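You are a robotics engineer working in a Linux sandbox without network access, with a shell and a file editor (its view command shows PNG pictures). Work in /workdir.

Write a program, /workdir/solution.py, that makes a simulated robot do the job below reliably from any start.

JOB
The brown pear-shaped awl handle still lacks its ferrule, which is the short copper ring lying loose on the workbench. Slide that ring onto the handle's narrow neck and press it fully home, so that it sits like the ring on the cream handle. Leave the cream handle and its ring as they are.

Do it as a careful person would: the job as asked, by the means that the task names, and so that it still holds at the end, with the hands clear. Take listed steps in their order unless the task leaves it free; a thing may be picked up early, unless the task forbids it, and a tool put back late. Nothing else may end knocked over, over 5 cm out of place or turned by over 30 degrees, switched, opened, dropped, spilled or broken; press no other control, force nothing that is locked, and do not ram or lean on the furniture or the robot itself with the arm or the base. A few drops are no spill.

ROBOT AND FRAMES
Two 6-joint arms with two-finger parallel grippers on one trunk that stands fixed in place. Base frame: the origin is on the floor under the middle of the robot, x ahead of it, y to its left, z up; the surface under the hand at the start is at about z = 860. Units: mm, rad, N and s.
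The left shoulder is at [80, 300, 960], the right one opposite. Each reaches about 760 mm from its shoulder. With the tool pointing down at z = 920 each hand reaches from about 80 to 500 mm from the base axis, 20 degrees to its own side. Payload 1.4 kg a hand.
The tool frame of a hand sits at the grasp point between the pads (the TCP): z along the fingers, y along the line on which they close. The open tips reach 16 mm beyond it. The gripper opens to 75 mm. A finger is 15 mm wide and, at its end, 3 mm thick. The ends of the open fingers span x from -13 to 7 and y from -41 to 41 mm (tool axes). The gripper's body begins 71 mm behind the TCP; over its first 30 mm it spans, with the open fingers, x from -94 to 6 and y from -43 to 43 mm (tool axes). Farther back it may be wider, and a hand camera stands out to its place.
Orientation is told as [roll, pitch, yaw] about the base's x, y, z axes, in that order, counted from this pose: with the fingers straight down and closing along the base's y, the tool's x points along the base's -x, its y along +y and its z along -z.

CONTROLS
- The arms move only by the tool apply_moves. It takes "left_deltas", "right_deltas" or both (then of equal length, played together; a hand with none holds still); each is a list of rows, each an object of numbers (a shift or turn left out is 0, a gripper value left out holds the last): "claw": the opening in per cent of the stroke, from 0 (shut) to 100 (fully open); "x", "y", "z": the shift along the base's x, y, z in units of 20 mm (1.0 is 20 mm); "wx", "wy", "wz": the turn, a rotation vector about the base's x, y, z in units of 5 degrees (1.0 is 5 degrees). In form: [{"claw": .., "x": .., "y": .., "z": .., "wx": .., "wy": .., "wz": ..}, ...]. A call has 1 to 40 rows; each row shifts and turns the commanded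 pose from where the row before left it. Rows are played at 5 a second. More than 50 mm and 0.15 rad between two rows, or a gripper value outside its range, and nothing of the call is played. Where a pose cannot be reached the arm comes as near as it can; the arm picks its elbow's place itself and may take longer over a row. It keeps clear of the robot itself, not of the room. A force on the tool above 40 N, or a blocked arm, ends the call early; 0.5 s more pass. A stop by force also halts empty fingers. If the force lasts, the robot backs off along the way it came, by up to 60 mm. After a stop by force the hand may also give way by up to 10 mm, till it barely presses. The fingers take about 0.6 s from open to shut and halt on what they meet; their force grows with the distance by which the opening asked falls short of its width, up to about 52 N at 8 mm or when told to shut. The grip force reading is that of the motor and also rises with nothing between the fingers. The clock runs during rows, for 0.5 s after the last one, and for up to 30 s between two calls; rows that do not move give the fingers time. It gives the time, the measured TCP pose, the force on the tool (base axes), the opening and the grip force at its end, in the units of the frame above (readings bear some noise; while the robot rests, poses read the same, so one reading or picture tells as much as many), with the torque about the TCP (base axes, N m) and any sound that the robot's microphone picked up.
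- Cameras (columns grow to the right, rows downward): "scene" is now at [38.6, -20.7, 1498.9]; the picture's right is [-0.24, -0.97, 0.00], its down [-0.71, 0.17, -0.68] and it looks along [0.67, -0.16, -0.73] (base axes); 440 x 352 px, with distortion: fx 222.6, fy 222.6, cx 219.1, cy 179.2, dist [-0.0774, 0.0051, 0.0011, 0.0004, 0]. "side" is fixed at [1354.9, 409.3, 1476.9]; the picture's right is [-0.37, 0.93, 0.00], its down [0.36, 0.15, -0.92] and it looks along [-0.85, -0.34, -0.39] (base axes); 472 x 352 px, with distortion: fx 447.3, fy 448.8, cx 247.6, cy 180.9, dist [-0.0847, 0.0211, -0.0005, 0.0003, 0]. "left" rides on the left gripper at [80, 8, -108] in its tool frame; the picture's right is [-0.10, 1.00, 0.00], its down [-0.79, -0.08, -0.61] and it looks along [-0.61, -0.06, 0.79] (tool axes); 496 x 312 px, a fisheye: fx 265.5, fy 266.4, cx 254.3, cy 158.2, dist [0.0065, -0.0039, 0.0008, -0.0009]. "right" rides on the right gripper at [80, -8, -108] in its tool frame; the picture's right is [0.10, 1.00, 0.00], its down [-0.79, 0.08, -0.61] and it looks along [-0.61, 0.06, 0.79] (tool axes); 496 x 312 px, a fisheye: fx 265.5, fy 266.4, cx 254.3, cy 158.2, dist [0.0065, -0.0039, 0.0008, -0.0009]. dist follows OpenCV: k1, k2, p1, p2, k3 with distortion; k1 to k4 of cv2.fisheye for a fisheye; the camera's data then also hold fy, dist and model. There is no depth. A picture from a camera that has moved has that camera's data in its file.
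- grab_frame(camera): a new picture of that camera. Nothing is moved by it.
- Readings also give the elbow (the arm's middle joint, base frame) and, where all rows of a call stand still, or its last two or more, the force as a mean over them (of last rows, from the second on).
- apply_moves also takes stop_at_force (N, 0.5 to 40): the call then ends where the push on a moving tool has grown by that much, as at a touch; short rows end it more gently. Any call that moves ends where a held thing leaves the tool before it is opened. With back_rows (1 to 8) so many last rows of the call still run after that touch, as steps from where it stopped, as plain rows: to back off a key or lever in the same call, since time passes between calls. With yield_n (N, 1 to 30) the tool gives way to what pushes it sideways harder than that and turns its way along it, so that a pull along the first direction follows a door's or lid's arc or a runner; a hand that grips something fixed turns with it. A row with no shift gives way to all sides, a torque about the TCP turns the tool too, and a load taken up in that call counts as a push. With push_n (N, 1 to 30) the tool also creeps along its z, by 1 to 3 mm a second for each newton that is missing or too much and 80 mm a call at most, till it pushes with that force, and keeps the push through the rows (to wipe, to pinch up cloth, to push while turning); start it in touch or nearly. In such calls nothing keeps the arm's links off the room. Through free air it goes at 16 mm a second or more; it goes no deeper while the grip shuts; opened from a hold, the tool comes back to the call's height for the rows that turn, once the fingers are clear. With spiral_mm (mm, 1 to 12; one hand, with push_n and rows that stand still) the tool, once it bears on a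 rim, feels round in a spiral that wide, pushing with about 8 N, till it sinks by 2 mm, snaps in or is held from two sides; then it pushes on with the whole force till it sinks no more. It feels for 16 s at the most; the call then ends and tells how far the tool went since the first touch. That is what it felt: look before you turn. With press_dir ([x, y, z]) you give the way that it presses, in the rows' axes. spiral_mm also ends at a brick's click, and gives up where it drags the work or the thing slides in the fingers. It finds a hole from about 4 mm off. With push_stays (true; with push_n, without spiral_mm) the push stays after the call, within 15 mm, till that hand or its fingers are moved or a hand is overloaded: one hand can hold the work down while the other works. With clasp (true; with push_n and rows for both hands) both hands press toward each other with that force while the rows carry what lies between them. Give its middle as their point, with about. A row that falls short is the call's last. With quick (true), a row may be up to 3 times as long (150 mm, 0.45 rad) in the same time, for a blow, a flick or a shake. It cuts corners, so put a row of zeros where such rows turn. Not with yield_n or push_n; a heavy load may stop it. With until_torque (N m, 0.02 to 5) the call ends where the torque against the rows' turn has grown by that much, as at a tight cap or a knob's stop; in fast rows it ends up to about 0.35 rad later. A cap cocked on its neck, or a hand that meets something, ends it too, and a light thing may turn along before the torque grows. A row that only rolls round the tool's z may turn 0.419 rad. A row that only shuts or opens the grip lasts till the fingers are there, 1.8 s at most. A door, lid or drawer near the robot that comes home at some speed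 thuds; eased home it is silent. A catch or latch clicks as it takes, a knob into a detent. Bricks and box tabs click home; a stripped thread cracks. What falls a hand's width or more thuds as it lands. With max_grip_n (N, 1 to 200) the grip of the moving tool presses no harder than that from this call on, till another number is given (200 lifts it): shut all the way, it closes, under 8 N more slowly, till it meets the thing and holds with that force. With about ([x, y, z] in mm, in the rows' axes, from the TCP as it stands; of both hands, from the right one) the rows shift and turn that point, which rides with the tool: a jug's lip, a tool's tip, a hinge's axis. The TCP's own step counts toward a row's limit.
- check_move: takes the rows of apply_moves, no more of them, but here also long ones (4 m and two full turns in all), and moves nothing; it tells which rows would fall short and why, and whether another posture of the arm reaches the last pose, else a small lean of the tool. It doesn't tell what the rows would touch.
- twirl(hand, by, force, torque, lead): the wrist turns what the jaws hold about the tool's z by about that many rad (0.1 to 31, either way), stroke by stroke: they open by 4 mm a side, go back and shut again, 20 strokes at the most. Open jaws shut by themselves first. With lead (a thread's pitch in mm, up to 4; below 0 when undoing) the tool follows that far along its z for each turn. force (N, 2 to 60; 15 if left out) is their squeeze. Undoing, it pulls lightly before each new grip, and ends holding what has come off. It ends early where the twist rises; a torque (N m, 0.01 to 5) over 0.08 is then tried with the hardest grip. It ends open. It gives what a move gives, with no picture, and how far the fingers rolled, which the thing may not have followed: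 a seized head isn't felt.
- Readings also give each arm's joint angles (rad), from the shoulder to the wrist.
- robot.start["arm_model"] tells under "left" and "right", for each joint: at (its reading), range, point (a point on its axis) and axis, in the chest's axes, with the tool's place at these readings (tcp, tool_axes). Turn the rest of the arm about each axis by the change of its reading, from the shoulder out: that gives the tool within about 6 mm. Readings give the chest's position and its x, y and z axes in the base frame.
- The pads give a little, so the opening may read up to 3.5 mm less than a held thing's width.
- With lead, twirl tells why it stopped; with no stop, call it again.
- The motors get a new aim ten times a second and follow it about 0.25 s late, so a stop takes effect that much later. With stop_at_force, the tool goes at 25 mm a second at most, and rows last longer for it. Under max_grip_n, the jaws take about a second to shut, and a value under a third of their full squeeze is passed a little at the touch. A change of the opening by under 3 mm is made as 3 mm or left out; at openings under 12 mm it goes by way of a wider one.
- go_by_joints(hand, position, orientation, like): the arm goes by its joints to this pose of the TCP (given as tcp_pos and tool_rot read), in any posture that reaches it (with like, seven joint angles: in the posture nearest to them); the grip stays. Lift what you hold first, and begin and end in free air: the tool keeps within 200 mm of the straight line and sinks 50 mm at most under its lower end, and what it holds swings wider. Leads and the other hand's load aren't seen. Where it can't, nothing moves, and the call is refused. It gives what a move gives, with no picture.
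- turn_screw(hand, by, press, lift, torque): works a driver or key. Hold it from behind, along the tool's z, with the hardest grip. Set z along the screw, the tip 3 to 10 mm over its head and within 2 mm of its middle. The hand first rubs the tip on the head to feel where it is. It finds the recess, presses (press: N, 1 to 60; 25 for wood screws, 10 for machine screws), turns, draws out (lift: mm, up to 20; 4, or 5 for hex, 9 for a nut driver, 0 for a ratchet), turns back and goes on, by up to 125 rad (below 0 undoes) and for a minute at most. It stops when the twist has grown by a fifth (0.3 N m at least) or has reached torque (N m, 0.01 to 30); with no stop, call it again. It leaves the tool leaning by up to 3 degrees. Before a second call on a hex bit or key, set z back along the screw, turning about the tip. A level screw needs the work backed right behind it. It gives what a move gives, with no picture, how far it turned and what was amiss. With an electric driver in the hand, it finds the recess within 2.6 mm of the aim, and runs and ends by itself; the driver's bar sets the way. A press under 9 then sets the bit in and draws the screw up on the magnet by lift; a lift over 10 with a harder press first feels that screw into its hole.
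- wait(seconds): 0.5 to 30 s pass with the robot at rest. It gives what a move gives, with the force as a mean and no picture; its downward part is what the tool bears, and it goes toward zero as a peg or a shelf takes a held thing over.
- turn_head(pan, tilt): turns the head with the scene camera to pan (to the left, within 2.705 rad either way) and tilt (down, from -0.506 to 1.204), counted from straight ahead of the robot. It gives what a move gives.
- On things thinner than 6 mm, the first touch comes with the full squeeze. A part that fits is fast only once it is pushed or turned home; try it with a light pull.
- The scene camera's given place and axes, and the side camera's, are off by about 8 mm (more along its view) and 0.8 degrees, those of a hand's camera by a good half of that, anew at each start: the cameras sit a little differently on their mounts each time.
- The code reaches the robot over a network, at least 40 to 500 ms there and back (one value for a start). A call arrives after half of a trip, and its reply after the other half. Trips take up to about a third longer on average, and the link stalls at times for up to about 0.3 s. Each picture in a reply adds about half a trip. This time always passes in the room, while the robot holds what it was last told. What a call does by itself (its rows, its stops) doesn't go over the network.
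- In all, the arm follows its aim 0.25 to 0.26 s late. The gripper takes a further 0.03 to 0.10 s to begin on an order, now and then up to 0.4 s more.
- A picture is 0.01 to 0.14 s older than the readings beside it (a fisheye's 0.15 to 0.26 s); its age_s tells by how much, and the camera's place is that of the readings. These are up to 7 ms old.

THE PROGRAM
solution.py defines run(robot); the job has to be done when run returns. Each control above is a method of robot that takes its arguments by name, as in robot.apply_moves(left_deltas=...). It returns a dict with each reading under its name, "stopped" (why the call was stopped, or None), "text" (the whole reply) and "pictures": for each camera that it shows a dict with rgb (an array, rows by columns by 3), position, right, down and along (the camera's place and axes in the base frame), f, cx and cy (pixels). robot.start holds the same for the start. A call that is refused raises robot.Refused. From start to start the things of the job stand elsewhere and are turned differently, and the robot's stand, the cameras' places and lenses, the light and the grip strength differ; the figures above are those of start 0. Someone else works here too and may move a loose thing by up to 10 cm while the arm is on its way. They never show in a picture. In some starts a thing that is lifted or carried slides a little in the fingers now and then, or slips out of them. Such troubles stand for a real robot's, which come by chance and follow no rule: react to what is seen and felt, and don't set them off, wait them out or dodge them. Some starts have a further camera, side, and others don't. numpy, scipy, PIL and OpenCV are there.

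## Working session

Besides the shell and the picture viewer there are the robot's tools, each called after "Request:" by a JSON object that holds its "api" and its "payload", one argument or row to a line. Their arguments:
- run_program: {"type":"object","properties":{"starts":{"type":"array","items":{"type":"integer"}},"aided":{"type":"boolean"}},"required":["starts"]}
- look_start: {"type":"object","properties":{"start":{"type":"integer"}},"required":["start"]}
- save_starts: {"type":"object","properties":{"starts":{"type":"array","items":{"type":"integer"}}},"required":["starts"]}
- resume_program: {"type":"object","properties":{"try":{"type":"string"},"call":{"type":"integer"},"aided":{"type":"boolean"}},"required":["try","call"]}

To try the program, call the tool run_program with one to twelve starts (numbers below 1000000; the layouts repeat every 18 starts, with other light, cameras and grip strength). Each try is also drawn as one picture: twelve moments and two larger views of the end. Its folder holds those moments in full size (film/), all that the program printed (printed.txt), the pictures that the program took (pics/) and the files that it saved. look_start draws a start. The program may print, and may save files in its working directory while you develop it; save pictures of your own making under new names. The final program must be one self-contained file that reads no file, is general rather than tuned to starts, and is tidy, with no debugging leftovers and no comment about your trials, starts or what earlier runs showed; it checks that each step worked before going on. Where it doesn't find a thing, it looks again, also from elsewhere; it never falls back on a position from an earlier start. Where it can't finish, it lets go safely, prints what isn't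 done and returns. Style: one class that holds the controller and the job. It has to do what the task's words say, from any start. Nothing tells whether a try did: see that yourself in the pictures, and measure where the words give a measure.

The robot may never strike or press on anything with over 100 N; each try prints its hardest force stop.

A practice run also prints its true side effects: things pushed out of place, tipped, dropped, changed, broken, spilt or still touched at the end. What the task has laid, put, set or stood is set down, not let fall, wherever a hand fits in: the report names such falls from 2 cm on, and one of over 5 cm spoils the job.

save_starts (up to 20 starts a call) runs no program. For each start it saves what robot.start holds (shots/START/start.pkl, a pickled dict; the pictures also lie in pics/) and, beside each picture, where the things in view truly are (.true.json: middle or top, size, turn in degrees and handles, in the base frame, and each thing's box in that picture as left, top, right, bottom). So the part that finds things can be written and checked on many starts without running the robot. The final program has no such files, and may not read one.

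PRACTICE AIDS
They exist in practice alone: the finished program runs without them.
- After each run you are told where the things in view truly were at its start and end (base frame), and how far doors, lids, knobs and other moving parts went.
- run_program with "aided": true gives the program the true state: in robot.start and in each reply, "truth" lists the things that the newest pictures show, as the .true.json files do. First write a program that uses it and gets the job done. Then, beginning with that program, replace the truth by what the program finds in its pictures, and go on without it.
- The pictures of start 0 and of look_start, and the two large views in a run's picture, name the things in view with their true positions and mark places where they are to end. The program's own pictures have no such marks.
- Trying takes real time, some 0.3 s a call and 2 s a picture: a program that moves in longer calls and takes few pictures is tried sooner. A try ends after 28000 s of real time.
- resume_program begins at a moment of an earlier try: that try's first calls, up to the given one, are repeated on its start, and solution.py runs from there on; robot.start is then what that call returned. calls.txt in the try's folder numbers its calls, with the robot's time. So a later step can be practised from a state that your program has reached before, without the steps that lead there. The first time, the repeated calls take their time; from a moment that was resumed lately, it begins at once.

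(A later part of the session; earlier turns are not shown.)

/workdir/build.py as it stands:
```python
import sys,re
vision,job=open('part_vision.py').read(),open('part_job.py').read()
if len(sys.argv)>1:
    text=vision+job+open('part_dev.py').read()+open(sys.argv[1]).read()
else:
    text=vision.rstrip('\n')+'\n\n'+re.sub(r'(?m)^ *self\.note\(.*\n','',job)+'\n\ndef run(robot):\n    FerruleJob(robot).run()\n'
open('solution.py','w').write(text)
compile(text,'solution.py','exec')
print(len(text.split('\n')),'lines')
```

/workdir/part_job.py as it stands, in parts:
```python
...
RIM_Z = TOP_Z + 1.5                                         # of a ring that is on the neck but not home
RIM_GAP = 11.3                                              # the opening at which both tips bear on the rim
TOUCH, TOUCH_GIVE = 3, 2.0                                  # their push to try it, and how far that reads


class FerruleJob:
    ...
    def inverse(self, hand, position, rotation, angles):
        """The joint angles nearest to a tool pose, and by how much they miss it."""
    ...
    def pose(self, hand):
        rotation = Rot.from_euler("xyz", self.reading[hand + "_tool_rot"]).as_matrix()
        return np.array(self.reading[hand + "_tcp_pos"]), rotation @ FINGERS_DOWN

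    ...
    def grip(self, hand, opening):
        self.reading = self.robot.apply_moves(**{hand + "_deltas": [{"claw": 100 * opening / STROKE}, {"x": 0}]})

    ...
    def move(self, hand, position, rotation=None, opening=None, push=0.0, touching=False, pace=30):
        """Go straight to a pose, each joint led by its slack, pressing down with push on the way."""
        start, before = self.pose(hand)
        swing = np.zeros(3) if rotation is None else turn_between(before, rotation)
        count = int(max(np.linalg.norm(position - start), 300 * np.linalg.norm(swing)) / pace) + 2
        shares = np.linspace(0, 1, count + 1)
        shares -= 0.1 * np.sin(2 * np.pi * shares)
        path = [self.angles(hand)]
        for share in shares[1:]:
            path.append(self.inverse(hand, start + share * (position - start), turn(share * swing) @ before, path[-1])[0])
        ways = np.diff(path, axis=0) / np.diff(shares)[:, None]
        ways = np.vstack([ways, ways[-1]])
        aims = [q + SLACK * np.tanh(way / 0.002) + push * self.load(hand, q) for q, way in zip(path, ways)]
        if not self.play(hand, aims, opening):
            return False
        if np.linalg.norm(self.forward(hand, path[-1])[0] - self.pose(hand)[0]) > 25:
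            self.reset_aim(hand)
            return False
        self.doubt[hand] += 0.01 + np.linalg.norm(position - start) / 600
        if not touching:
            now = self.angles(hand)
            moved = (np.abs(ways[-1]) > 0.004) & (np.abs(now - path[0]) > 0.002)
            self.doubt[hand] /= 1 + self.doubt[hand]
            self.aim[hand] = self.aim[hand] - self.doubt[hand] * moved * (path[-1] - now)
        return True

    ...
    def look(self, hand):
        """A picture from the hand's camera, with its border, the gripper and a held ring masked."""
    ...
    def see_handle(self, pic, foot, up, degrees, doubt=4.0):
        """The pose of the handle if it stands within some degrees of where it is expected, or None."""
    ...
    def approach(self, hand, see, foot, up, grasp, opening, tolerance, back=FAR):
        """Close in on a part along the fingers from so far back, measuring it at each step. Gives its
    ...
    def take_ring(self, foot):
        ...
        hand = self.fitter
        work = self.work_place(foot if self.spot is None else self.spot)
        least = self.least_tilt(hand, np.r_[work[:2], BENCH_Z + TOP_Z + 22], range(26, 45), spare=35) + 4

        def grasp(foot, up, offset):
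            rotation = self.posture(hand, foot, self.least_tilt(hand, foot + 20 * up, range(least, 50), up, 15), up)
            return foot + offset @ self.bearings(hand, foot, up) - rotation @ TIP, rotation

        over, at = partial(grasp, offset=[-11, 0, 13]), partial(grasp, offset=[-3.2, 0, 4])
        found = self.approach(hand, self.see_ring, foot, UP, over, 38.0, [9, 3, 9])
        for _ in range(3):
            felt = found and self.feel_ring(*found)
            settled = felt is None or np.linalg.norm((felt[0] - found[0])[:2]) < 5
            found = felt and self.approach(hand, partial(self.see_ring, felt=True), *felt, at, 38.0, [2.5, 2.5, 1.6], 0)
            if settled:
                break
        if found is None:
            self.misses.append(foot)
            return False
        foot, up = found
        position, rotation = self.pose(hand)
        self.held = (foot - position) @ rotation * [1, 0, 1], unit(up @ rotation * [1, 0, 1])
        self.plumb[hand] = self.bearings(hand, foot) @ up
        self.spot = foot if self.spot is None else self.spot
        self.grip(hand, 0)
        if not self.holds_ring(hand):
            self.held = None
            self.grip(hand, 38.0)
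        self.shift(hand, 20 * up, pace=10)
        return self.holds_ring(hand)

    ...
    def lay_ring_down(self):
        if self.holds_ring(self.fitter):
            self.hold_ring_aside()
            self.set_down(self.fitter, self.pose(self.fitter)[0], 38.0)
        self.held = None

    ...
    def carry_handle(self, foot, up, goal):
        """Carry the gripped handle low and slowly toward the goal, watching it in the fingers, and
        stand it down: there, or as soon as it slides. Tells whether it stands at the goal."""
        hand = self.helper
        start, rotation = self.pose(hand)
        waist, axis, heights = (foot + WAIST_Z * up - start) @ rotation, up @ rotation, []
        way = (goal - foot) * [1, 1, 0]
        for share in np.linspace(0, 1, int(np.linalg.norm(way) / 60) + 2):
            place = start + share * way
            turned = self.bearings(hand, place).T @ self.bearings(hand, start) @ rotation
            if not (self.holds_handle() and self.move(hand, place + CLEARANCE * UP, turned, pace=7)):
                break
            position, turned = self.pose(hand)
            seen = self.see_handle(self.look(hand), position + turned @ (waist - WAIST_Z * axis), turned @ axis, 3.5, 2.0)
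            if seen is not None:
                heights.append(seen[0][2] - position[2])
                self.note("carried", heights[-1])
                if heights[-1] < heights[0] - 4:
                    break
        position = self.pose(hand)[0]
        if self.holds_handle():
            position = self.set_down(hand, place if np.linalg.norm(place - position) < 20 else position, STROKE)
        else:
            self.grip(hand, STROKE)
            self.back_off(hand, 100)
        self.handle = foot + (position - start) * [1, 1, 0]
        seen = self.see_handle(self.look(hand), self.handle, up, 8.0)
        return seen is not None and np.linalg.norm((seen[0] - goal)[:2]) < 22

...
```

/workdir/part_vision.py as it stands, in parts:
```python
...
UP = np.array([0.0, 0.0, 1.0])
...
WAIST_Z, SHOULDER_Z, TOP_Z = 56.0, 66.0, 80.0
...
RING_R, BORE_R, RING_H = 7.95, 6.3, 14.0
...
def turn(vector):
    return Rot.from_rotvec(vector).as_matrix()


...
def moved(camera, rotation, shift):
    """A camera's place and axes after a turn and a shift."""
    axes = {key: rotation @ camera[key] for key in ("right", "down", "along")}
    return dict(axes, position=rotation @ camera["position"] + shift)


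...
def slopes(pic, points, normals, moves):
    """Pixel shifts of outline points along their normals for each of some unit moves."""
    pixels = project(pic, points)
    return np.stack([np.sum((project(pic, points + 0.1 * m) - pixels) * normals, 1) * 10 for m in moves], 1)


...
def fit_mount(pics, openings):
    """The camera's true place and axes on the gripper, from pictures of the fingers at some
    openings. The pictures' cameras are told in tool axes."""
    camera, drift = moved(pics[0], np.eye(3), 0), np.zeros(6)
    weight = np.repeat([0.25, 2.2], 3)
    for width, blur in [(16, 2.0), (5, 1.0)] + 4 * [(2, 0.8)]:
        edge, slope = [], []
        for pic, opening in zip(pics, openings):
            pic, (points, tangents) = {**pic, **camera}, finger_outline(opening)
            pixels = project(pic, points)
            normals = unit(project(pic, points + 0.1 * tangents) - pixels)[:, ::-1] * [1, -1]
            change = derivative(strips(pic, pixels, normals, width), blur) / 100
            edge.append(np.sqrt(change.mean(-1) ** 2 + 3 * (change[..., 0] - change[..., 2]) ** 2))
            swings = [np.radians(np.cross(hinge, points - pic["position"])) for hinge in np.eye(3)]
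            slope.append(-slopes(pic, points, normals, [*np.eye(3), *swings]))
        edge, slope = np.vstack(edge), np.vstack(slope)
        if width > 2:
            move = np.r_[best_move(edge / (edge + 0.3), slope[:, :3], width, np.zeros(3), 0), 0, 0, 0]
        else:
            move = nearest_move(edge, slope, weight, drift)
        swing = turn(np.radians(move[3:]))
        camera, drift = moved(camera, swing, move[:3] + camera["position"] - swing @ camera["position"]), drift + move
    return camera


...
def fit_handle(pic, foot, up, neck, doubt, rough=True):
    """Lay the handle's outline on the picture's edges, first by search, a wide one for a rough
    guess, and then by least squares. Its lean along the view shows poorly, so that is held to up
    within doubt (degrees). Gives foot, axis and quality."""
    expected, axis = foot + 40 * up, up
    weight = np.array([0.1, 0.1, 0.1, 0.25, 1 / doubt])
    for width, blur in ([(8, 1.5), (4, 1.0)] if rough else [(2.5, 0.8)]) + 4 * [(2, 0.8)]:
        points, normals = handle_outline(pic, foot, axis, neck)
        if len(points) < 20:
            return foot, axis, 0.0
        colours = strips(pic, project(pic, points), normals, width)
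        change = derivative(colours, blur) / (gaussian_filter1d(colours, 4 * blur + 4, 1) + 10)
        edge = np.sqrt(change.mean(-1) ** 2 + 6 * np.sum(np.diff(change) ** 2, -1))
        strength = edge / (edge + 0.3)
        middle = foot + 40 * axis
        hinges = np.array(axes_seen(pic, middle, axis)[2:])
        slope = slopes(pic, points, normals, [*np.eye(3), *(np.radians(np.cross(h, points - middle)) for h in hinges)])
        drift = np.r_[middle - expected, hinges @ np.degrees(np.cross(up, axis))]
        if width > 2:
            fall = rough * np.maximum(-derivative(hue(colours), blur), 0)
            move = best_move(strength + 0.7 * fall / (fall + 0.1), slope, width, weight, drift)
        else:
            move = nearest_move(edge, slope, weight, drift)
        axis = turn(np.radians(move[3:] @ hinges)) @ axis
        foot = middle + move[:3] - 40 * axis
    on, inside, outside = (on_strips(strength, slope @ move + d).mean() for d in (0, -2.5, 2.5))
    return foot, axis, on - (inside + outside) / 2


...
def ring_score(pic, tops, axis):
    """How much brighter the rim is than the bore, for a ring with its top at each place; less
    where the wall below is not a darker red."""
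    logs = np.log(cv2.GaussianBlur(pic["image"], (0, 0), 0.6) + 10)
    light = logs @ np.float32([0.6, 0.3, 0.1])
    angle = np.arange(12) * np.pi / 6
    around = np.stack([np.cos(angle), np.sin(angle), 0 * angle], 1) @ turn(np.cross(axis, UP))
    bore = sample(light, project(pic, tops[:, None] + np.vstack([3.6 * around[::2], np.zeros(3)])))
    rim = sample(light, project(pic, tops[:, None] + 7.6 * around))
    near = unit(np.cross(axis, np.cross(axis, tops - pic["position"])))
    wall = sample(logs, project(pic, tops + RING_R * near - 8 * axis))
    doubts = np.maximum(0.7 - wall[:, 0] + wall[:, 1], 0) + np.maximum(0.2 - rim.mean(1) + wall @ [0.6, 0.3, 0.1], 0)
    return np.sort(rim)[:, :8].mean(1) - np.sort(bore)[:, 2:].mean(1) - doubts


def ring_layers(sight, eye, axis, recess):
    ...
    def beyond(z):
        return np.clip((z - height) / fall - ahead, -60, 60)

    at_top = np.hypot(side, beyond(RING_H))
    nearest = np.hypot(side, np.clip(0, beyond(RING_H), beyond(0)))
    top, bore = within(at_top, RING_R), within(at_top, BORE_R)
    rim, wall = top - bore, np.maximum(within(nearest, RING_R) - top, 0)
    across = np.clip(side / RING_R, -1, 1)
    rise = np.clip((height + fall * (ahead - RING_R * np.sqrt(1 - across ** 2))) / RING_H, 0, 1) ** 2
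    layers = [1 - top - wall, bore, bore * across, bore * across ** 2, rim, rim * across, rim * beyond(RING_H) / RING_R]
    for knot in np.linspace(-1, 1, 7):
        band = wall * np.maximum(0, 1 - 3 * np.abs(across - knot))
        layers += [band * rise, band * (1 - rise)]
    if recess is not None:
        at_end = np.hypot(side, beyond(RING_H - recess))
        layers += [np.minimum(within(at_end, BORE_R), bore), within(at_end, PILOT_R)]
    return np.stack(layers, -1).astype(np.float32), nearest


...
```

```bash
cd /workdir && python3 - <<'E'
def edit(path, pairs):
    s=open(path).read()
    for a,b in pairs:
        assert s.count(a)==1,(a,s.count(a))
        s=s.replace(a,b)
    open(path,'w').write(s)
edit('part_vision.py',[
('''        camera, drift = moved(camera, swing, move[:3] + camera["position"] - swing @ camera["position"]), drift + move
''','''        camera = moved(camera, swing, move[:3] + camera["position"] - swing @ camera["position"])
        drift = drift + move
'''),
('''        slope = slopes(pic, points, normals, [*np.eye(3), *(np.radians(np.cross(h, points - middle)) for h in hinges)])
''','''        swings = [np.radians(np.cross(hinge, points - middle)) for hinge in hinges]
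        slope = slopes(pic, points, normals, [*np.eye(3), *swings])
'''),
('''    doubts = np.maximum(0.7 - wall[:, 0] + wall[:, 1], 0) + np.maximum(0.2 - rim.mean(1) + wall @ [0.6, 0.3, 0.1], 0)
    return np.sort(rim)[:, :8].mean(1) - np.sort(bore)[:, 2:].mean(1) - doubts
''','''    too_grey = np.maximum(0.7 - wall[:, 0] + wall[:, 1], 0)
    too_light = np.maximum(0.2 - rim.mean(1) + wall @ [0.6, 0.3, 0.1], 0)
    return np.sort(rim)[:, :8].mean(1) - np.sort(bore)[:, 2:].mean(1) - too_grey - too_light
'''),
('''    layers = [1 - top - wall, bore, bore * across, bore * across ** 2, rim, rim * across, rim * beyond(RING_H) / RING_R]
''','''    layers = [1 - top - wall, bore, bore * across, bore * across ** 2,
              rim, rim * across, rim * beyond(RING_H) / RING_R]
'''),
])
edit('part_job.py',[
('''            path.append(self.inverse(hand, start + share * (position - start), turn(share * swing) @ before, path[-1])[0])
''','''            place = start + share * (position - start)
            path.append(self.inverse(hand, place, turn(share * swing) @ before, path[-1])[0])
'''),
('''        over, at = partial(grasp, offset=[-11, 0, 13]), partial(grasp, offset=[-3.2, 0, 4])
''','''        over, at = partial(grasp, offset=[-11, 0, 13]), partial(grasp, offset=[-3.2, 0, 4])
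        see_felt = partial(self.see_ring, felt=True)
'''),
('''self.approach(hand, partial(self.see_ring, felt=True), *felt, at, 38.0,''','''self.approach(hand, see_felt, *felt, at, RING_GAP,'''),
('''            seen = self.see_handle(self.look(hand), position + turned @ (waist - WAIST_Z * axis), turned @ axis, 3.5, 2.0)
''','''            expected = position + turned @ (waist - WAIST_Z * axis)
            seen = self.see_handle(self.look(hand), expected, turned @ axis, 3.5, 2.0)
'''),
('foot, UP, over, 38.0,','foot, UP, over, RING_GAP,'),
('self.grip(hand, 38.0)','self.grip(hand, RING_GAP)'),
('self.pose(self.fitter)[0], 38.0)','self.pose(self.fitter)[0], RING_GAP)'),
('''RIM_GAP = 11.3                                              # the opening at which both tips bear on the rim
TOUCH, TOUCH_GIVE = 3, 2.0                                  # their push to try it, and how far that reads
''','''RING_GAP = 38.0                                             # the opening with which to go round the ring
RIM_GAP = 11.3                                              # and at which both tips bear on its rim
TOUCH, TOUCH_GIVE = 3, 2.0                                  # their push to try the rim, and their give then
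'''),
('''        """Go straight to a pose, each joint led by its slack, pressing down with push on the way."""
''','''        """Go straight to a pose, each joint led by its slack, pressing down with push on the way.
        Tells whether the hand got there, or was stopped or kept away by the other arm."""
'''),
])
E
python3 build.py && awk 'length>116' solution.py; grep -n "38" solution.py; cp solution.py final_v2.py
```

```text
1315 lines
501:RING_GAP = 38.0                                             # the opening with which to go round the ring
```

Request:
{"api": "run_program", "payload": {
  "starts": [400,401,402,403,404,405,406,407,408,409,410,411]
}}

```text
start 400: the program ran to its end; ended at 214 s after 140 calls; force stops 0; side effects: none; picture: runs/044_start400/film.png
truly, at the start (base frame, mm): walnut awl handle middle [548.0, 126.0, 900.0], turned -52.0 degrees; copper ferrule middle [480.0, -100.0, 867.0], turned -90.0 degrees; sliding caliper middle [664.0, -280.0, 863.0], turned 90.0 degrees; caliper slider middle [656.0, -341.0, 864.0], slid to -0.0 (shut 0.0, open 120.0); speed dial middle [632.0, 494.0, 967.0], turned to 0.0 degrees (shut 0.0, open 270.0); half-inch copper pipe middle [715.0, -295.0, 868.0], turned -89.0 degrees; pencil middle [700.0, -130.0, 864.0], turned -5.0 degrees; lathe switch middle [637.0, 542.0, 965.0], turned to -16.0 degrees (shut -16.0, open 16.0); steel awl shaft middle [769.0, -270.0, 862.0], turned 0.0 degrees; spindle gouge middle [811.0, 237.0, 877.0], turned -1.0 degrees; cherry blank middle [705.0, -55.0, 880.0], turned -3.0 degrees; maple blank middle [700.0, 20.0, 880.0], turned 2.0 degrees; parting tool middle [811.0, 169.0, 877.0], turned 1.0 degrees; roughing gouge middle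 [811.0, 305.0, 877.0], turned 2.0 degrees; steel awl shaft middle [820.0, -270.0, 862.0], turned -175.0 degrees
truly, at the end (base frame, mm): walnut awl handle middle [543.0, 124.0, 900.0], turned -45.0 degrees; copper ferrule middle [543.0, 124.0, 933.0], turned -61.0 degrees; sliding caliper middle [664.0, -280.0, 863.0], turned 90.0 degrees; speed dial middle [632.0, 494.0, 967.0], turned to 0.0 degrees (shut 0.0, open 270.0); caliper slider middle [656.0, -341.0, 864.0], slid to -0.0 (shut 0.0, open 120.0); lathe switch middle [637.0, 542.0, 965.0], turned to -16.0 degrees (shut -16.0, open 16.0); half-inch copper pipe middle [715.0, -295.0, 868.0], turned -89.0 degrees; pencil middle [700.0, -130.0, 864.0], turned -5.0 degrees; spindle gouge middle [811.0, 237.0, 877.0], turned -1.0 degrees; steel awl shaft middle [769.0, -270.0, 862.0], turned 0.0 degrees; cherry blank middle [705.0, -55.0, 880.0], turned -3.0 degrees; maple blank middle [700.0, 20.0, 880.0], turned 2.0 degrees; parting tool middle [811.0, 169.0, 877.0], turned 1.0 degrees; roughing gouge middle [811.0, 305.0, 877.0], turned 2.0 degrees; steel awl shaft middle [820.0, -270.0, 862.0], turned -175.0 degrees; tailstock screw handwheel middle [749.0, 610.0, 1129.0], turned to -0.0 degrees (shut 0.0, open 360.0)
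truly, parts that move: caliper slider slides from 0 (shut) to 120 (open) mm: -0 at the start, -0 to -0 on the way, -0 at the end; speed dial turns from 0 (shut) to 270 (open) degrees: 0 at the start, 0 to 0 on the way, 0 at the end; lathe switch turns from -16 (shut) to 16 (open) degrees: -16 at the start, -16 to -16 on the way, -16 at the end; tailstock screw handwheel turns from 0 (shut) to 360 (open) degrees: -0 at the start, -0 to -0 on the way, -0 at the end
The ring is pressed home.

start 401: the program ran to its end; ended at 225 s after 137 calls; force stops 0; side effects: none; picture: runs/044_start401/film.png
truly, at the start (base frame, mm): walnut awl handle middle [635.0, 175.0, 900.0], turned 60.0 degrees; caliper slider middle [505.0, -280.0, 864.0], slid to -0.0 (shut 0.0, open 120.0); sliding caliper middle [554.0, -243.0, 863.0], turned 45.0 degrees; half-inch copper pipe middle [580.0, -290.0, 868.0], turned -134.0 degrees; steel awl shaft middle [636.0, -311.0, 862.0], turned -45.0 degrees; paint brush middle [583.0, -477.0, 868.0], turned -45.0 degrees; steel awl shaft middle [672.0, -346.0, 862.0], turned 140.0 degrees; pencil middle [686.0, -163.0, 864.0], turned -50.0 degrees; copper ferrule middle [552.0, 14.0, 867.0], turned -135.0 degrees; wooden mallet middle [781.0, -407.0, 890.0], turned -135.0 degrees; cherry blank middle [742.0, -113.0, 880.0], turned -48.0 degrees
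truly, at the end (base frame, mm): walnut awl handle middle [639.0, 173.0, 900.0], turned 65.0 degrees; caliper slider middle [505.0, -280.0, 864.0], slid to -0.0 (shut 0.0, open 120.0); sliding caliper middle [554.0, -243.0, 863.0], turned 45.0 degrees; half-inch copper pipe middle [580.0, -290.0, 868.0], turned -134.0 degrees; copper ferrule middle [639.0, 173.0, 933.0], turned -113.0 degrees; steel awl shaft middle [636.0, -311.0, 862.0], turned -45.0 degrees; steel awl shaft middle [672.0, -346.0, 862.0], turned 140.0 degrees; paint brush middle [583.0, -477.0, 868.0], turned -45.0 degrees; pencil middle [686.0, -163.0, 864.0], turned -50.0 degrees; wooden mallet middle [781.0, -407.0, 890.0], turned -135.0 degrees; cherry blank middle [742.0, -113.0, 880.0], turned -48.0 degrees; copper ferrule middle [849.0, -226.0, 933.0], turned -135.0 degrees; maple awl handle middle [849.0, -226.0, 900.0], turned -135.0 degrees; maple blank middle [792.0, -57.0, 880.0], turned -43.0 degrees
truly, parts that move: caliper slider slides from 0 (shut) to 120 (open) mm: -0 at the start, -0 to -0 on the way, -0 at the end
The ring is pressed home.

start 402: the program ran to its end; ended at 173 s after 135 calls; force stops 0; side effects: none; picture: runs/044_start402/film.png
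truly, at the start (base frame, mm): walnut awl handle middle [527.0, 64.0, 900.0], turned 6.0 degrees; caliper slider middle [505.0, -351.0, 864.0], slid to -0.0 (shut 0.0, open 120.0); sliding caliper middle [554.0, -314.0, 863.0], turned 45.0 degrees; half-inch copper pipe middle [580.0, -361.0, 868.0], turned -134.0 degrees; copper ferrule middle [552.0, -57.0, 867.0], turned -135.0 degrees; pencil middle [686.0, -233.0, 864.0], turned -50.0 degrees; steel awl shaft middle [672.0, -417.0, 862.0], turned 140.0 degrees; paint brush middle [583.0, -548.0, 868.0], turned -45.0 degrees; cherry blank middle [742.0, -184.0, 880.0], turned -48.0 degrees; wooden mallet middle [781.0, -477.0, 890.0], turned -135.0 degrees; maple blank middle [792.0, -127.0, 880.0], turned -43.0 degrees
truly, at the end (base frame, mm): walnut awl handle middle [529.0, 60.0, 900.0], turned 8.0 degrees; caliper slider middle [505.0, -351.0, 864.0], slid to -0.0 (shut 0.0, open 120.0); sliding caliper middle [554.0, -314.0, 863.0], turned 45.0 degrees; half-inch copper pipe middle [580.0, -361.0, 868.0], turned -134.0 degrees; copper ferrule middle [529.0, 60.0, 933.0], turned -123.0 degrees; steel awl shaft middle [636.0, -381.0, 862.0], turned -45.0 degrees; pencil middle [686.0, -233.0, 864.0], turned -50.0 degrees; steel awl shaft middle [672.0, -417.0, 862.0], turned 140.0 degrees; cherry blank middle [742.0, -184.0, 880.0], turned -48.0 degrees; paint brush middle [583.0, -548.0, 868.0], turned -45.0 degrees; wooden mallet middle [781.0, -477.0, 890.0], turned -135.0 degrees; copper ferrule middle [849.0, -297.0, 933.0], turned -135.0 degrees; maple blank middle [792.0, -127.0, 880.0], turned -43.0 degrees; maple awl handle middle [849.0, -297.0, 900.0], turned -135.0 degrees
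truly, parts that move: caliper slider slides from 0 (shut) to 120 (open) mm: -0 at the start, -0 to -0 on the way, -0 at the end
The ring is pressed home.

start 403: the program ran to its end; ended at 99 s after 74 calls; force stops 0; side effects: none; picture: runs/044_start403/film.png
truly, at the start (base frame, mm): walnut awl handle middle [470.0, 42.0, 900.0], turned 167.0 degrees; caliper slider middle [606.0, -291.0, 864.0], slid to -0.0 (shut 0.0, open 120.0); sliding caliper middle [614.0, -230.0, 863.0], turned 90.0 degrees; copper ferrule middle [430.0, -50.0, 867.0], turned -90.0 degrees; half-inch copper pipe middle [665.0, -245.0, 868.0], turned -89.0 degrees; speed dial middle [582.0, 544.0, 967.0], turned to 0.0 degrees (shut 0.0, open 270.0); spindle gouge middle [761.0, 287.0, 877.0], turned -1.0 degrees; pencil middle [650.0, -80.0, 864.0], turned -5.0 degrees; steel awl shaft middle [719.0, -220.0, 862.0], turned 0.0 degrees; maple blank middle [650.0, 70.0, 880.0], turned 2.0 degrees; lathe switch middle [587.0, 592.0, 965.0], turned to -16.0 degrees (shut -16.0, open 16.0); parting tool middle [761.0, 219.0, 877.0], turned 1.0 degrees; roughing gouge middle [761.0, 355.0, 877.0], turned 2.0 degrees; steel awl shaft middle [770.0, -220.0, 862.0], turned -175.0 degrees; cherry blank middle [655.0, -5.0, 880.0], turned -3.0 degrees; round-nose scraper middle [761.0, 151.0, 877.0], turned -2.0 degrees
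truly, at the end (base frame, mm): walnut awl handle middle [469.0, 42.0, 900.0], turned 164.0 degrees; caliper slider middle [606.0, -291.0, 864.0], slid to -0.0 (shut 0.0, open 120.0); sliding caliper middle [614.0, -230.0, 863.0], turned 90.0 degrees; copper ferrule middle [469.0, 42.0, 933.0], turned -84.0 degrees; half-inch copper pipe middle [665.0, -245.0, 868.0], turned -89.0 degrees; speed dial middle [582.0, 544.0, 967.0], turned to 0.0 degrees (shut 0.0, open 270.0); spindle gouge middle [761.0, 287.0, 877.0], turned -1.0 degrees; steel awl shaft middle [719.0, -220.0, 862.0], turned 0.0 degrees; maple blank middle [650.0, 70.0, 880.0], turned 2.0 degrees; pencil middle [650.0, -80.0, 864.0], turned -5.0 degrees; lathe switch middle [587.0, 592.0, 965.0], turned to -16.0 degrees (shut -16.0, open 16.0); parting tool middle [761.0, 219.0, 877.0], turned 1.0 degrees; roughing gouge middle [761.0, 355.0, 877.0], turned 2.0 degrees; steel awl shaft middle [770.0, -220.0, 862.0], turned -175.0 degrees; cherry blank middle [655.0, -5.0, 880.0], turned -3.0 degrees; round-nose scraper middle [761.0, 151.0, 877.0], turned -2.0 degrees
truly, parts that move: caliper slider slides from 0 (shut) to 120 (open) mm: -0 at the start, -0 to -0 on the way, -0 at the end; speed dial turns from 0 (shut) to 270 (open) degrees: 0 at the start, 0 to 0 on the way, 0 at the end; lathe switch turns from -16 (shut) to 16 (open) degrees: -16 at the start, -16 to -16 on the way, -16 at the end
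The ring is pressed home.

start 404: the program ran to its end; ended at 166 s after 124 calls; force stops 0; side effects: none; picture: runs/044_start404/film.png
truly, at the start (base frame, mm): walnut awl handle middle [675.0, -12.0, 900.0], turned 101.0 degrees; caliper slider middle [505.0, -351.0, 864.0], slid to -0.0 (shut 0.0, open 120.0); sliding caliper middle [554.0, -314.0, 863.0], turned 45.0 degrees; half-inch copper pipe middle [580.0, -361.0, 868.0], turned -134.0 degrees; steel awl shaft middle [636.0, -381.0, 862.0], turned -45.0 degrees; copper ferrule middle [552.0, -57.0, 867.0], turned -135.0 degrees; pencil middle [686.0, -233.0, 864.0], turned -50.0 degrees; steel awl shaft middle [672.0, -417.0, 862.0], turned 140.0 degrees; paint brush middle [583.0, -548.0, 868.0], turned -45.0 degrees; cherry blank middle [742.0, -184.0, 880.0], turned -48.0 degrees; wooden mallet middle [781.0, -477.0, 890.0], turned -135.0 degrees; maple blank middle [792.0, -127.0, 880.0], turned -43.0 degrees
truly, at the end (base frame, mm): walnut awl handle middle [678.0, -12.0, 900.0], turned 103.0 degrees; caliper slider middle [505.0, -351.0, 864.0], slid to -0.0 (shut 0.0, open 120.0); sliding caliper middle [554.0, -314.0, 863.0], turned 45.0 degrees; half-inch copper pipe middle [580.0, -361.0, 868.0], turned -134.0 degrees; steel awl shaft middle [636.0, -381.0, 862.0], turned -45.0 degrees; pencil middle [686.0, -233.0, 864.0], turned -50.0 degrees; steel awl shaft middle [672.0, -417.0, 862.0], turned 140.0 degrees; cherry blank middle [742.0, -184.0, 880.0], turned -48.0 degrees; paint brush middle [583.0, -548.0, 868.0], turned -45.0 degrees; copper ferrule middle [678.0, -12.0, 933.0], turned -123.0 degrees; wooden mallet middle [781.0, -477.0, 890.0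], turned -135.0 degrees; copper ferrule middle [849.0, -297.0, 933.0], turned -135.0 degrees; maple blank middle [792.0, -127.0, 880.0], turned -43.0 degrees; maple awl handle middle [849.0, -297.0, 900.0], turned -135.0 degrees
truly, parts that move: caliper slider slides from 0 (shut) to 120 (open) mm: -0 at the start, -0 to -0 on the way, -0 at the end
The ring is pressed home.

start 405: the program ran to its end; ended at 193 s after 130 calls; force stops 0; side effects: none; picture: runs/044_start405/film.png
truly, at the start (base frame, mm): walnut awl handle middle [693.0, 38.0, 900.0], turned -147.0 degrees; caliper slider middle [541.0, -316.0, 864.0], slid to -0.0 (shut 0.0, open 120.0); sliding caliper middle [590.0, -279.0, 863.0], turned 45.0 degrees; half-inch copper pipe middle [615.0, -325.0, 868.0], turned -134.0 degrees; steel awl shaft middle [671.0, -346.0, 862.0], turned -45.0 degrees; paint brush middle [619.0, -513.0, 868.0], turned -45.0 degrees; steel awl shaft middle [707.0, -382.0, 862.0], turned 140.0 degrees; copper ferrule middle [587.0, -21.0, 867.0], turned -135.0 degrees; pencil middle [721.0, -198.0, 864.0], turned -50.0 degrees; cherry blank middle [778.0, -148.0, 880.0], turned -48.0 degrees; wooden mallet middle [817.0, -442.0, 890.0], turned -135.0 degrees
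truly, at the end (base frame, mm): walnut awl handle middle [695.0, 36.0, 900.0], turned -149.0 degrees; caliper slider middle [541.0, -316.0, 864.0], slid to -0.0 (shut 0.0, open 120.0); sliding caliper middle [590.0, -279.0, 863.0], turned 45.0 degrees; half-inch copper pipe middle [615.0, -325.0, 868.0], turned -134.0 degrees; steel awl shaft middle [671.0, -346.0, 862.0], turned -45.0 degrees; steel awl shaft middle [707.0, -382.0, 862.0], turned 140.0 degrees; pencil middle [721.0, -198.0, 864.0], turned -50.0 degrees; paint brush middle [619.0, -513.0, 868.0], turned -45.0 degrees; copper ferrule middle [695.0, 36.0, 933.0], turned -122.0 degrees; cherry blank middle [778.0, -148.0, 880.0], turned -48.0 degrees; wooden mallet middle [817.0, -442.0, 890.0], turned -135.0 degrees
truly, parts that move: caliper slider slides from 0 (shut) to 120 (open) mm: -0 at the start, -0 to -0 on the way, -0 at the end
The ring is pressed home.

start 406: the program ran to its end; ended at 178 s after 129 calls; force stops 0; side effects: none; picture: runs/044_start406/film.png
truly, at the start (base frame, mm): walnut awl handle middle [489.0, 62.0, 900.0], turned 56.0 degrees; copper ferrule middle [530.0, -50.0, 867.0], turned -90.0 degrees; caliper slider middle [706.0, -291.0, 864.0], slid to -0.0 (shut 0.0, open 120.0); sliding caliper middle [714.0, -230.0, 863.0], turned 90.0 degrees; half-inch copper pipe middle [765.0, -245.0, 868.0], turned -89.0 degrees; speed dial middle [682.0, 544.0, 967.0], turned to 0.0 degrees (shut 0.0, open 270.0); pencil middle [750.0, -80.0, 864.0], turned -5.0 degrees; lathe switch middle [687.0, 592.0, 965.0], turned to -16.0 degrees (shut -16.0, open 16.0); maple blank middle [750.0, 70.0, 880.0], turned 2.0 degrees; steel awl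 shaft middle [819.0, -220.0, 862.0], turned 0.0 degrees; spindle gouge middle [861.0, 287.0, 877.0], turned -1.0 degrees
truly, at the end (base frame, mm): walnut awl handle middle [492.0, 54.0, 900.0], turned 36.0 degrees; copper ferrule middle [492.0, 54.0, 933.0], turned -89.0 degrees; sliding caliper middle [714.0, -230.0, 863.0], turned 90.0 degrees; caliper slider middle [706.0, -291.0, 864.0], slid to -0.0 (shut 0.0, open 120.0); speed dial middle [682.0, 544.0, 967.0], turned to 0.0 degrees (shut 0.0, open 270.0); half-inch copper pipe middle [765.0, -245.0, 868.0], turned -89.0 degrees; lathe switch middle [687.0, 592.0, 965.0], turned to -16.0 degrees (shut -16.0, open 16.0); maple blank middle [750.0, 70.0, 880.0], turned 2.0 degrees; pencil middle [750.0, -80.0, 864.0], turned -5.0 degrees; spindle gouge middle [861.0, 287.0, 877.0], turned -1.0 degrees; steel awl shaft middle [819.0, -220.0, 862.0], turned 0.0 degrees; parting tool middle [861.0, 219.0, 877.0], turned 1.0 degrees
truly, parts that move: caliper slider slides from 0 (shut) to 120 (open) mm: -0 at the start, -0 to -0 on the way, -0 at the end; speed dial turns from 0 (shut) to 270 (open) degrees: 0 at the start, 0 to 0 on the way, 0 at the end; lathe switch turns from -16 (shut) to 16 (open) degrees: -16 at the start, -16 to -16 on the way, -16 at the end
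The ring is pressed home.

start 407: the program ran to its end; ended at 216 s after 148 calls; force stops 0; side effects: none; picture: runs/044_start407/film.png
truly, at the start (base frame, mm): walnut awl handle middle [559.0, 28.0, 900.0], turned -124.0 degrees; caliper slider middle [505.0, -351.0, 864.0], slid to -0.0 (shut 0.0, open 120.0); sliding caliper middle [554.0, -314.0, 863.0], turned 45.0 degrees; half-inch copper pipe middle [580.0, -361.0, 868.0], turned -134.0 degrees; steel awl shaft middle [636.0, -381.0, 862.0], turned -45.0 degrees; copper ferrule middle [552.0, -57.0, 867.0], turned -135.0 degrees; pencil middle [686.0, -233.0, 864.0], turned -50.0 degrees; steel awl shaft middle [672.0, -417.0, 862.0], turned 140.0 degrees; paint brush middle [583.0, -548.0, 868.0], turned -45.0 degrees; cherry blank middle [742.0, -184.0, 880.0], turned -48.0 degrees; wooden mallet middle [781.0, -477.0, 890.0], turned -135.0 degrees; maple blank middle [792.0, -127.0, 880.0], turned -43.0 degrees
truly, at the end (base frame, mm): walnut awl handle middle [564.0, 22.0, 900.0], turned -121.0 degrees; caliper slider middle [505.0, -351.0, 864.0], slid to -0.0 (shut 0.0, open 120.0); sliding caliper middle [554.0, -314.0, 863.0], turned 45.0 degrees; half-inch copper pipe middle [580.0, -361.0, 868.0], turned -134.0 degrees; steel awl shaft middle [636.0, -381.0, 862.0], turned -45.0 degrees; copper ferrule middle [564.0, 22.0, 933.0], turned -124.0 degrees; pencil middle [686.0, -233.0, 864.0], turned -50.0 degrees; steel awl shaft middle [672.0, -417.0, 862.0], turned 140.0 degrees; cherry blank middle [742.0, -184.0, 880.0], turned -48.0 degrees; paint brush middle [583.0, -548.0, 868.0], turned -45.0 degrees; wooden mallet middle [781.0, -477.0, 890.0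], turned -135.0 degrees; copper ferrule middle [849.0, -297.0, 933.0], turned -135.0 degrees; maple blank middle [792.0, -127.0, 880.0], turned -43.0 degrees; maple awl handle middle [849.0, -297.0, 900.0], turned -135.0 degrees
truly, parts that move: caliper slider slides from 0 (shut) to 120 (open) mm: -0 at the start, -0 to -0 on the way, -0 at the end
The ring is pressed home.

start 408: the program ran to its end; ended at 285 s after 169 calls; force stops 0; side effects: none; picture: runs/044_start408/film.png
truly, at the start (base frame, mm): walnut awl handle middle [566.0, 60.0, 900.0], turned 26.0 degrees; copper ferrule middle [480.0, -200.0, 867.0], turned -90.0 degrees; speed dial middle [632.0, 394.0, 967.0], turned to 0.0 degrees (shut 0.0, open 270.0); sliding caliper middle [664.0, -380.0, 863.0], turned 90.0 degrees; lathe switch middle [637.0, 442.0, 965.0], turned to -16.0 degrees (shut -16.0, open 16.0); caliper slider middle [656.0, -441.0, 864.0], slid to -0.0 (shut 0.0, open 120.0); pencil middle [700.0, -230.0, 864.0], turned -5.0 degrees; half-inch copper pipe middle [715.0, -395.0, 868.0], turned -89.0 degrees; cherry blank middle [705.0, -155.0, 880.0], turned -3.0 degrees; maple blank middle [700.0, -80.0, 880.0], turned 2.0 degrees; steel awl shaft middle [769.0, -370.0, 862.0], turned 0.0 degrees; clump of shavings before the tailstock middle [658.0, 578.0, 869.0], turned -90.0 degrees; spindle gouge middle [811.0, 137.0, 877.0], turned -1.0 degrees; steel awl shaft middle [820.0, -370.0, 862.0], turned -175.0 degrees; roughing gouge middle [811.0, 205.0, 877.0], turned 2.0 degrees
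truly, at the end (base frame, mm): walnut awl handle middle [566.0, 56.0, 900.0], turned 41.0 degrees; speed dial middle [632.0, 394.0, 967.0], turned to 0.0 degrees (shut 0.0, open 270.0); lathe switch middle [637.0, 442.0, 965.0], turned to -16.0 degrees (shut -16.0, open 16.0); copper ferrule middle [566.0, 56.0, 933.0], turned -64.0 degrees; sliding caliper middle [664.0, -380.0, 863.0], turned 90.0 degrees; pencil middle [700.0, -230.0, 864.0], turned -5.0 degrees; caliper slider middle [656.0, -441.0, 864.0], slid to -0.0 (shut 0.0, open 120.0); cherry blank middle [705.0, -155.0, 880.0], turned -3.0 degrees; half-inch copper pipe middle [715.0, -395.0, 868.0], turned -89.0 degrees; maple blank middle [700.0, -80.0, 880.0], turned 2.0 degrees; tailstock screw handwheel middle [749.0, 510.0, 1129.0], turned to -0.0 degrees (shut 0.0, open 360.0); steel awl shaft middle [769.0, -370.0, 862.0], turned 0.0 degrees; spindle gouge middle [811.0, 137.0, 877.0], turned -1.0 degrees; clump of shavings before the tailstock middle [658.0, 578.0, 869.0], turned -90.0 degrees; roughing gouge middle [811.0, 205.0, 877.0], turned 2.0 degrees; steel awl shaft middle [820.0, -370.0, 862.0], turned -175.0 degrees
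truly, parts that move: speed dial turns from 0 (shut) to 270 (open) degrees: 0 at the start, 0 to 0 on the way, 0 at the end; lathe switch turns from -16 (shut) to 16 (open) degrees: -16 at the start, -16 to -16 on the way, -16 at the end; caliper slider slides from 0 (shut) to 120 (open) mm: -0 at the start, -0 to -0 on the way, -0 at the end; tailstock screw handwheel turns from 0 (shut) to 360 (open) degrees: -0 at the start, -0 to -0 on the way, -0 at the end; tailstock slides from 0 (shut) to 200 (open) mm: 0 at the start, 0 to 0 on the way, 0 at the end
The ring is pressed home.

start 409: the program ran to its end; ended at 206 s after 155 calls; force stops 0; side effects: none; picture: runs/044_start409/film.png
truly, at the start (base frame, mm): walnut awl handle middle [675.0, -44.0, 900.0], turned 58.0 degrees; caliper slider middle [505.0, -351.0, 864.0], slid to -0.0 (shut 0.0, open 120.0); sliding caliper middle [554.0, -314.0, 863.0], turned 45.0 degrees; half-inch copper pipe middle [580.0, -361.0, 868.0], turned -134.0 degrees; copper ferrule middle [552.0, -57.0, 867.0], turned -135.0 degrees; pencil middle [686.0, -233.0, 864.0], turned -50.0 degrees; steel awl shaft middle [672.0, -417.0, 862.0], turned 140.0 degrees; paint brush middle [583.0, -548.0, 868.0], turned -45.0 degrees; cherry blank middle [742.0, -184.0, 880.0], turned -48.0 degrees; wooden mallet middle [781.0, -477.0, 890.0], turned -135.0 degrees; maple blank middle [792.0, -127.0, 880.0], turned -43.0 degrees
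truly, at the end (base frame, mm): walnut awl handle middle [674.0, -48.0, 900.0], turned 41.0 degrees; caliper slider middle [505.0, -351.0, 864.0], slid to -0.0 (shut 0.0, open 120.0); sliding caliper middle [554.0, -314.0, 863.0], turned 45.0 degrees; half-inch copper pipe middle [580.0, -361.0, 868.0], turned -134.0 degrees; steel awl shaft middle [636.0, -381.0, 862.0], turned -45.0 degrees; pencil middle [686.0, -233.0, 864.0], turned -50.0 degrees; steel awl shaft middle [672.0, -417.0, 862.0], turned 140.0 degrees; copper ferrule middle [674.0, -48.0, 933.0], turned -138.0 degrees; cherry blank middle [742.0, -184.0, 880.0], turned -48.0 degrees; paint brush middle [583.0, -548.0, 868.0], turned -45.0 degrees; wooden mallet middle [781.0, -477.0, 890.0], turned -135.0 degrees; copper ferrule middle [849.0, -297.0, 933.0], turned -135.0 degrees; maple blank middle [792.0, -127.0, 880.0], turned -43.0 degrees; maple awl handle middle [849.0, -297.0, 900.0], turned -135.0 degrees
truly, parts that move: caliper slider slides from 0 (shut) to 120 (open) mm: -0 at the start, -0 to -0 on the way, -0 at the end
The ring is pressed home.

start 410: the program ran to its end; ended at 205 s after 163 calls; force stops 0; side effects: none; picture: runs/044_start410/film.png
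truly, at the start (base frame, mm): walnut awl handle middle [605.0, 35.0, 900.0], turned 153.0 degrees; caliper slider middle [505.0, -351.0, 864.0], slid to -0.0 (shut 0.0, open 120.0); sliding caliper middle [554.0, -314.0, 863.0], turned 45.0 degrees; half-inch copper pipe middle [580.0, -361.0, 868.0], turned -134.0 degrees; steel awl shaft middle [636.0, -381.0, 862.0], turned -45.0 degrees; copper ferrule middle [552.0, -57.0, 867.0], turned -135.0 degrees; pencil middle [686.0, -233.0, 864.0], turned -50.0 degrees; steel awl shaft middle [672.0, -417.0, 862.0], turned 140.0 degrees; paint brush middle [583.0, -548.0, 868.0], turned -45.0 degrees; cherry blank middle [742.0, -184.0, 880.0], turned -48.0 degrees; wooden mallet middle [781.0, -477.0, 890.0], turned -135.0 degrees; maple blank middle [792.0, -127.0, 880.0], turned -43.0 degrees; maple awl handle middle [849.0, -297.0, 900.0], turned -135.0 degrees
truly, at the end (base frame, mm): walnut awl handle middle [609.0, 26.0, 900.0], turned 151.0 degrees; caliper slider middle [505.0, -351.0, 864.0], slid to -0.0 (shut 0.0, open 120.0); sliding caliper middle [554.0, -314.0, 863.0], turned 45.0 degrees; half-inch copper pipe middle [580.0, -361.0, 868.0], turned -134.0 degrees; steel awl shaft middle [636.0, -381.0, 862.0], turned -45.0 degrees; pencil middle [686.0, -233.0, 864.0], turned -50.0 degrees; steel awl shaft middle [672.0, -417.0, 862.0], turned 140.0 degrees; copper ferrule middle [609.0, 26.0, 933.0], turned -125.0 degrees; cherry blank middle [742.0, -184.0, 880.0], turned -48.0 degrees; paint brush middle [583.0, -548.0, 868.0], turned -45.0 degrees; wooden mallet middle [781.0, -477.0, 890.0], turned -135.0 degrees; maple blank middle [792.0, -127.0, 880.0], turned -43.0 degrees; copper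 ferrule middle [849.0, -297.0, 933.0], turned -135.0 degrees; maple awl handle middle [849.0, -297.0, 900.0], turned -135.0 degrees
truly, parts that move: caliper slider slides from 0 (shut) to 120 (open) mm: -0 at the start, -0 to -0 on the way, -0 at the end
The ring is pressed home.

start 411: the program ran to its end; ended at 226 s after 153 calls; force stops 0; side effects: none; picture: runs/044_start411/film.png
truly, at the start (base frame, mm): walnut awl handle middle [617.0, -24.0, 900.0], turned -131.0 degrees; caliper slider middle [505.0, -351.0, 864.0], slid to -0.0 (shut 0.0, open 120.0); sliding caliper middle [554.0, -314.0, 863.0], turned 45.0 degrees; half-inch copper pipe middle [580.0, -361.0, 868.0], turned -134.0 degrees; copper ferrule middle [552.0, -57.0, 867.0], turned -135.0 degrees; pencil middle [686.0, -233.0, 864.0], turned -50.0 degrees; steel awl shaft middle [672.0, -417.0, 862.0], turned 140.0 degrees; paint brush middle [583.0, -548.0, 868.0], turned -45.0 degrees; cherry blank middle [742.0, -184.0, 880.0], turned -48.0 degrees; wooden mallet middle [781.0, -477.0, 890.0], turned -135.0 degrees; maple blank middle [792.0, -127.0, 880.0], turned -43.0 degrees; maple awl handle middle [849.0, -297.0, 900.0], turned -135.0 degrees
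truly, at the end (base frame, mm): walnut awl handle middle [619.0, -28.0, 900.0], turned -136.0 degrees; caliper slider middle [505.0, -351.0, 864.0], slid to -0.0 (shut 0.0, open 120.0); sliding caliper middle [554.0, -314.0, 863.0], turned 45.0 degrees; half-inch copper pipe middle [580.0, -361.0, 868.0], turned -134.0 degrees; steel awl shaft middle [636.0, -381.0, 862.0], turned -45.0 degrees; pencil middle [686.0, -233.0, 864.0], turned -50.0 degrees; copper ferrule middle [619.0, -28.0, 933.0], turned -129.0 degrees; steel awl shaft middle [672.0, -417.0, 862.0], turned 140.0 degrees; cherry blank middle [742.0, -184.0, 880.0], turned -48.0 degrees; paint brush middle [583.0, -548.0, 868.0], turned -45.0 degrees; wooden mallet middle [781.0, -477.0, 890.0], turned -135.0 degrees; maple blank middle [792.0, -127.0, 880.0], turned -43.0 degrees; copper ferrule middle [849.0, -297.0, 933.0], turned -135.0 degrees; maple awl handle middle [849.0, -297.0, 900.0], turned -135.0 degrees
truly, parts that move: caliper slider slides from 0 (shut) to 120 (open) mm: -0 at the start, -0 to -0 on the way, -0 at the end
The ring is pressed home.
```

View /workdir/runs/044_start409/film.png

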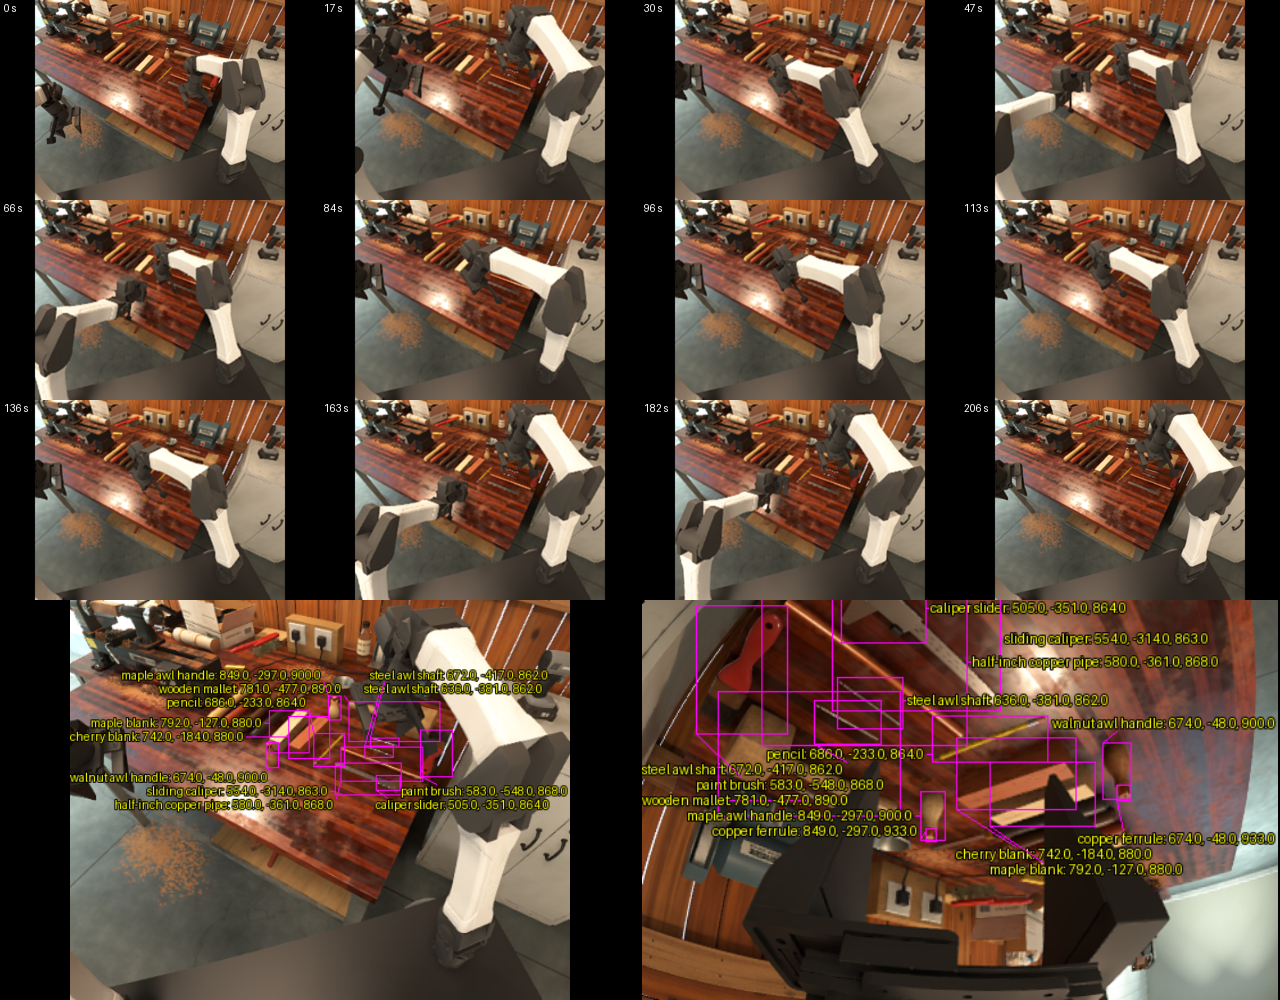

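```bash
cd /workdir && cat runs/044_start409/printed.txt; ls runs/044_start409/pics | wc -l
```

```text
The ring is pressed home.
114
```

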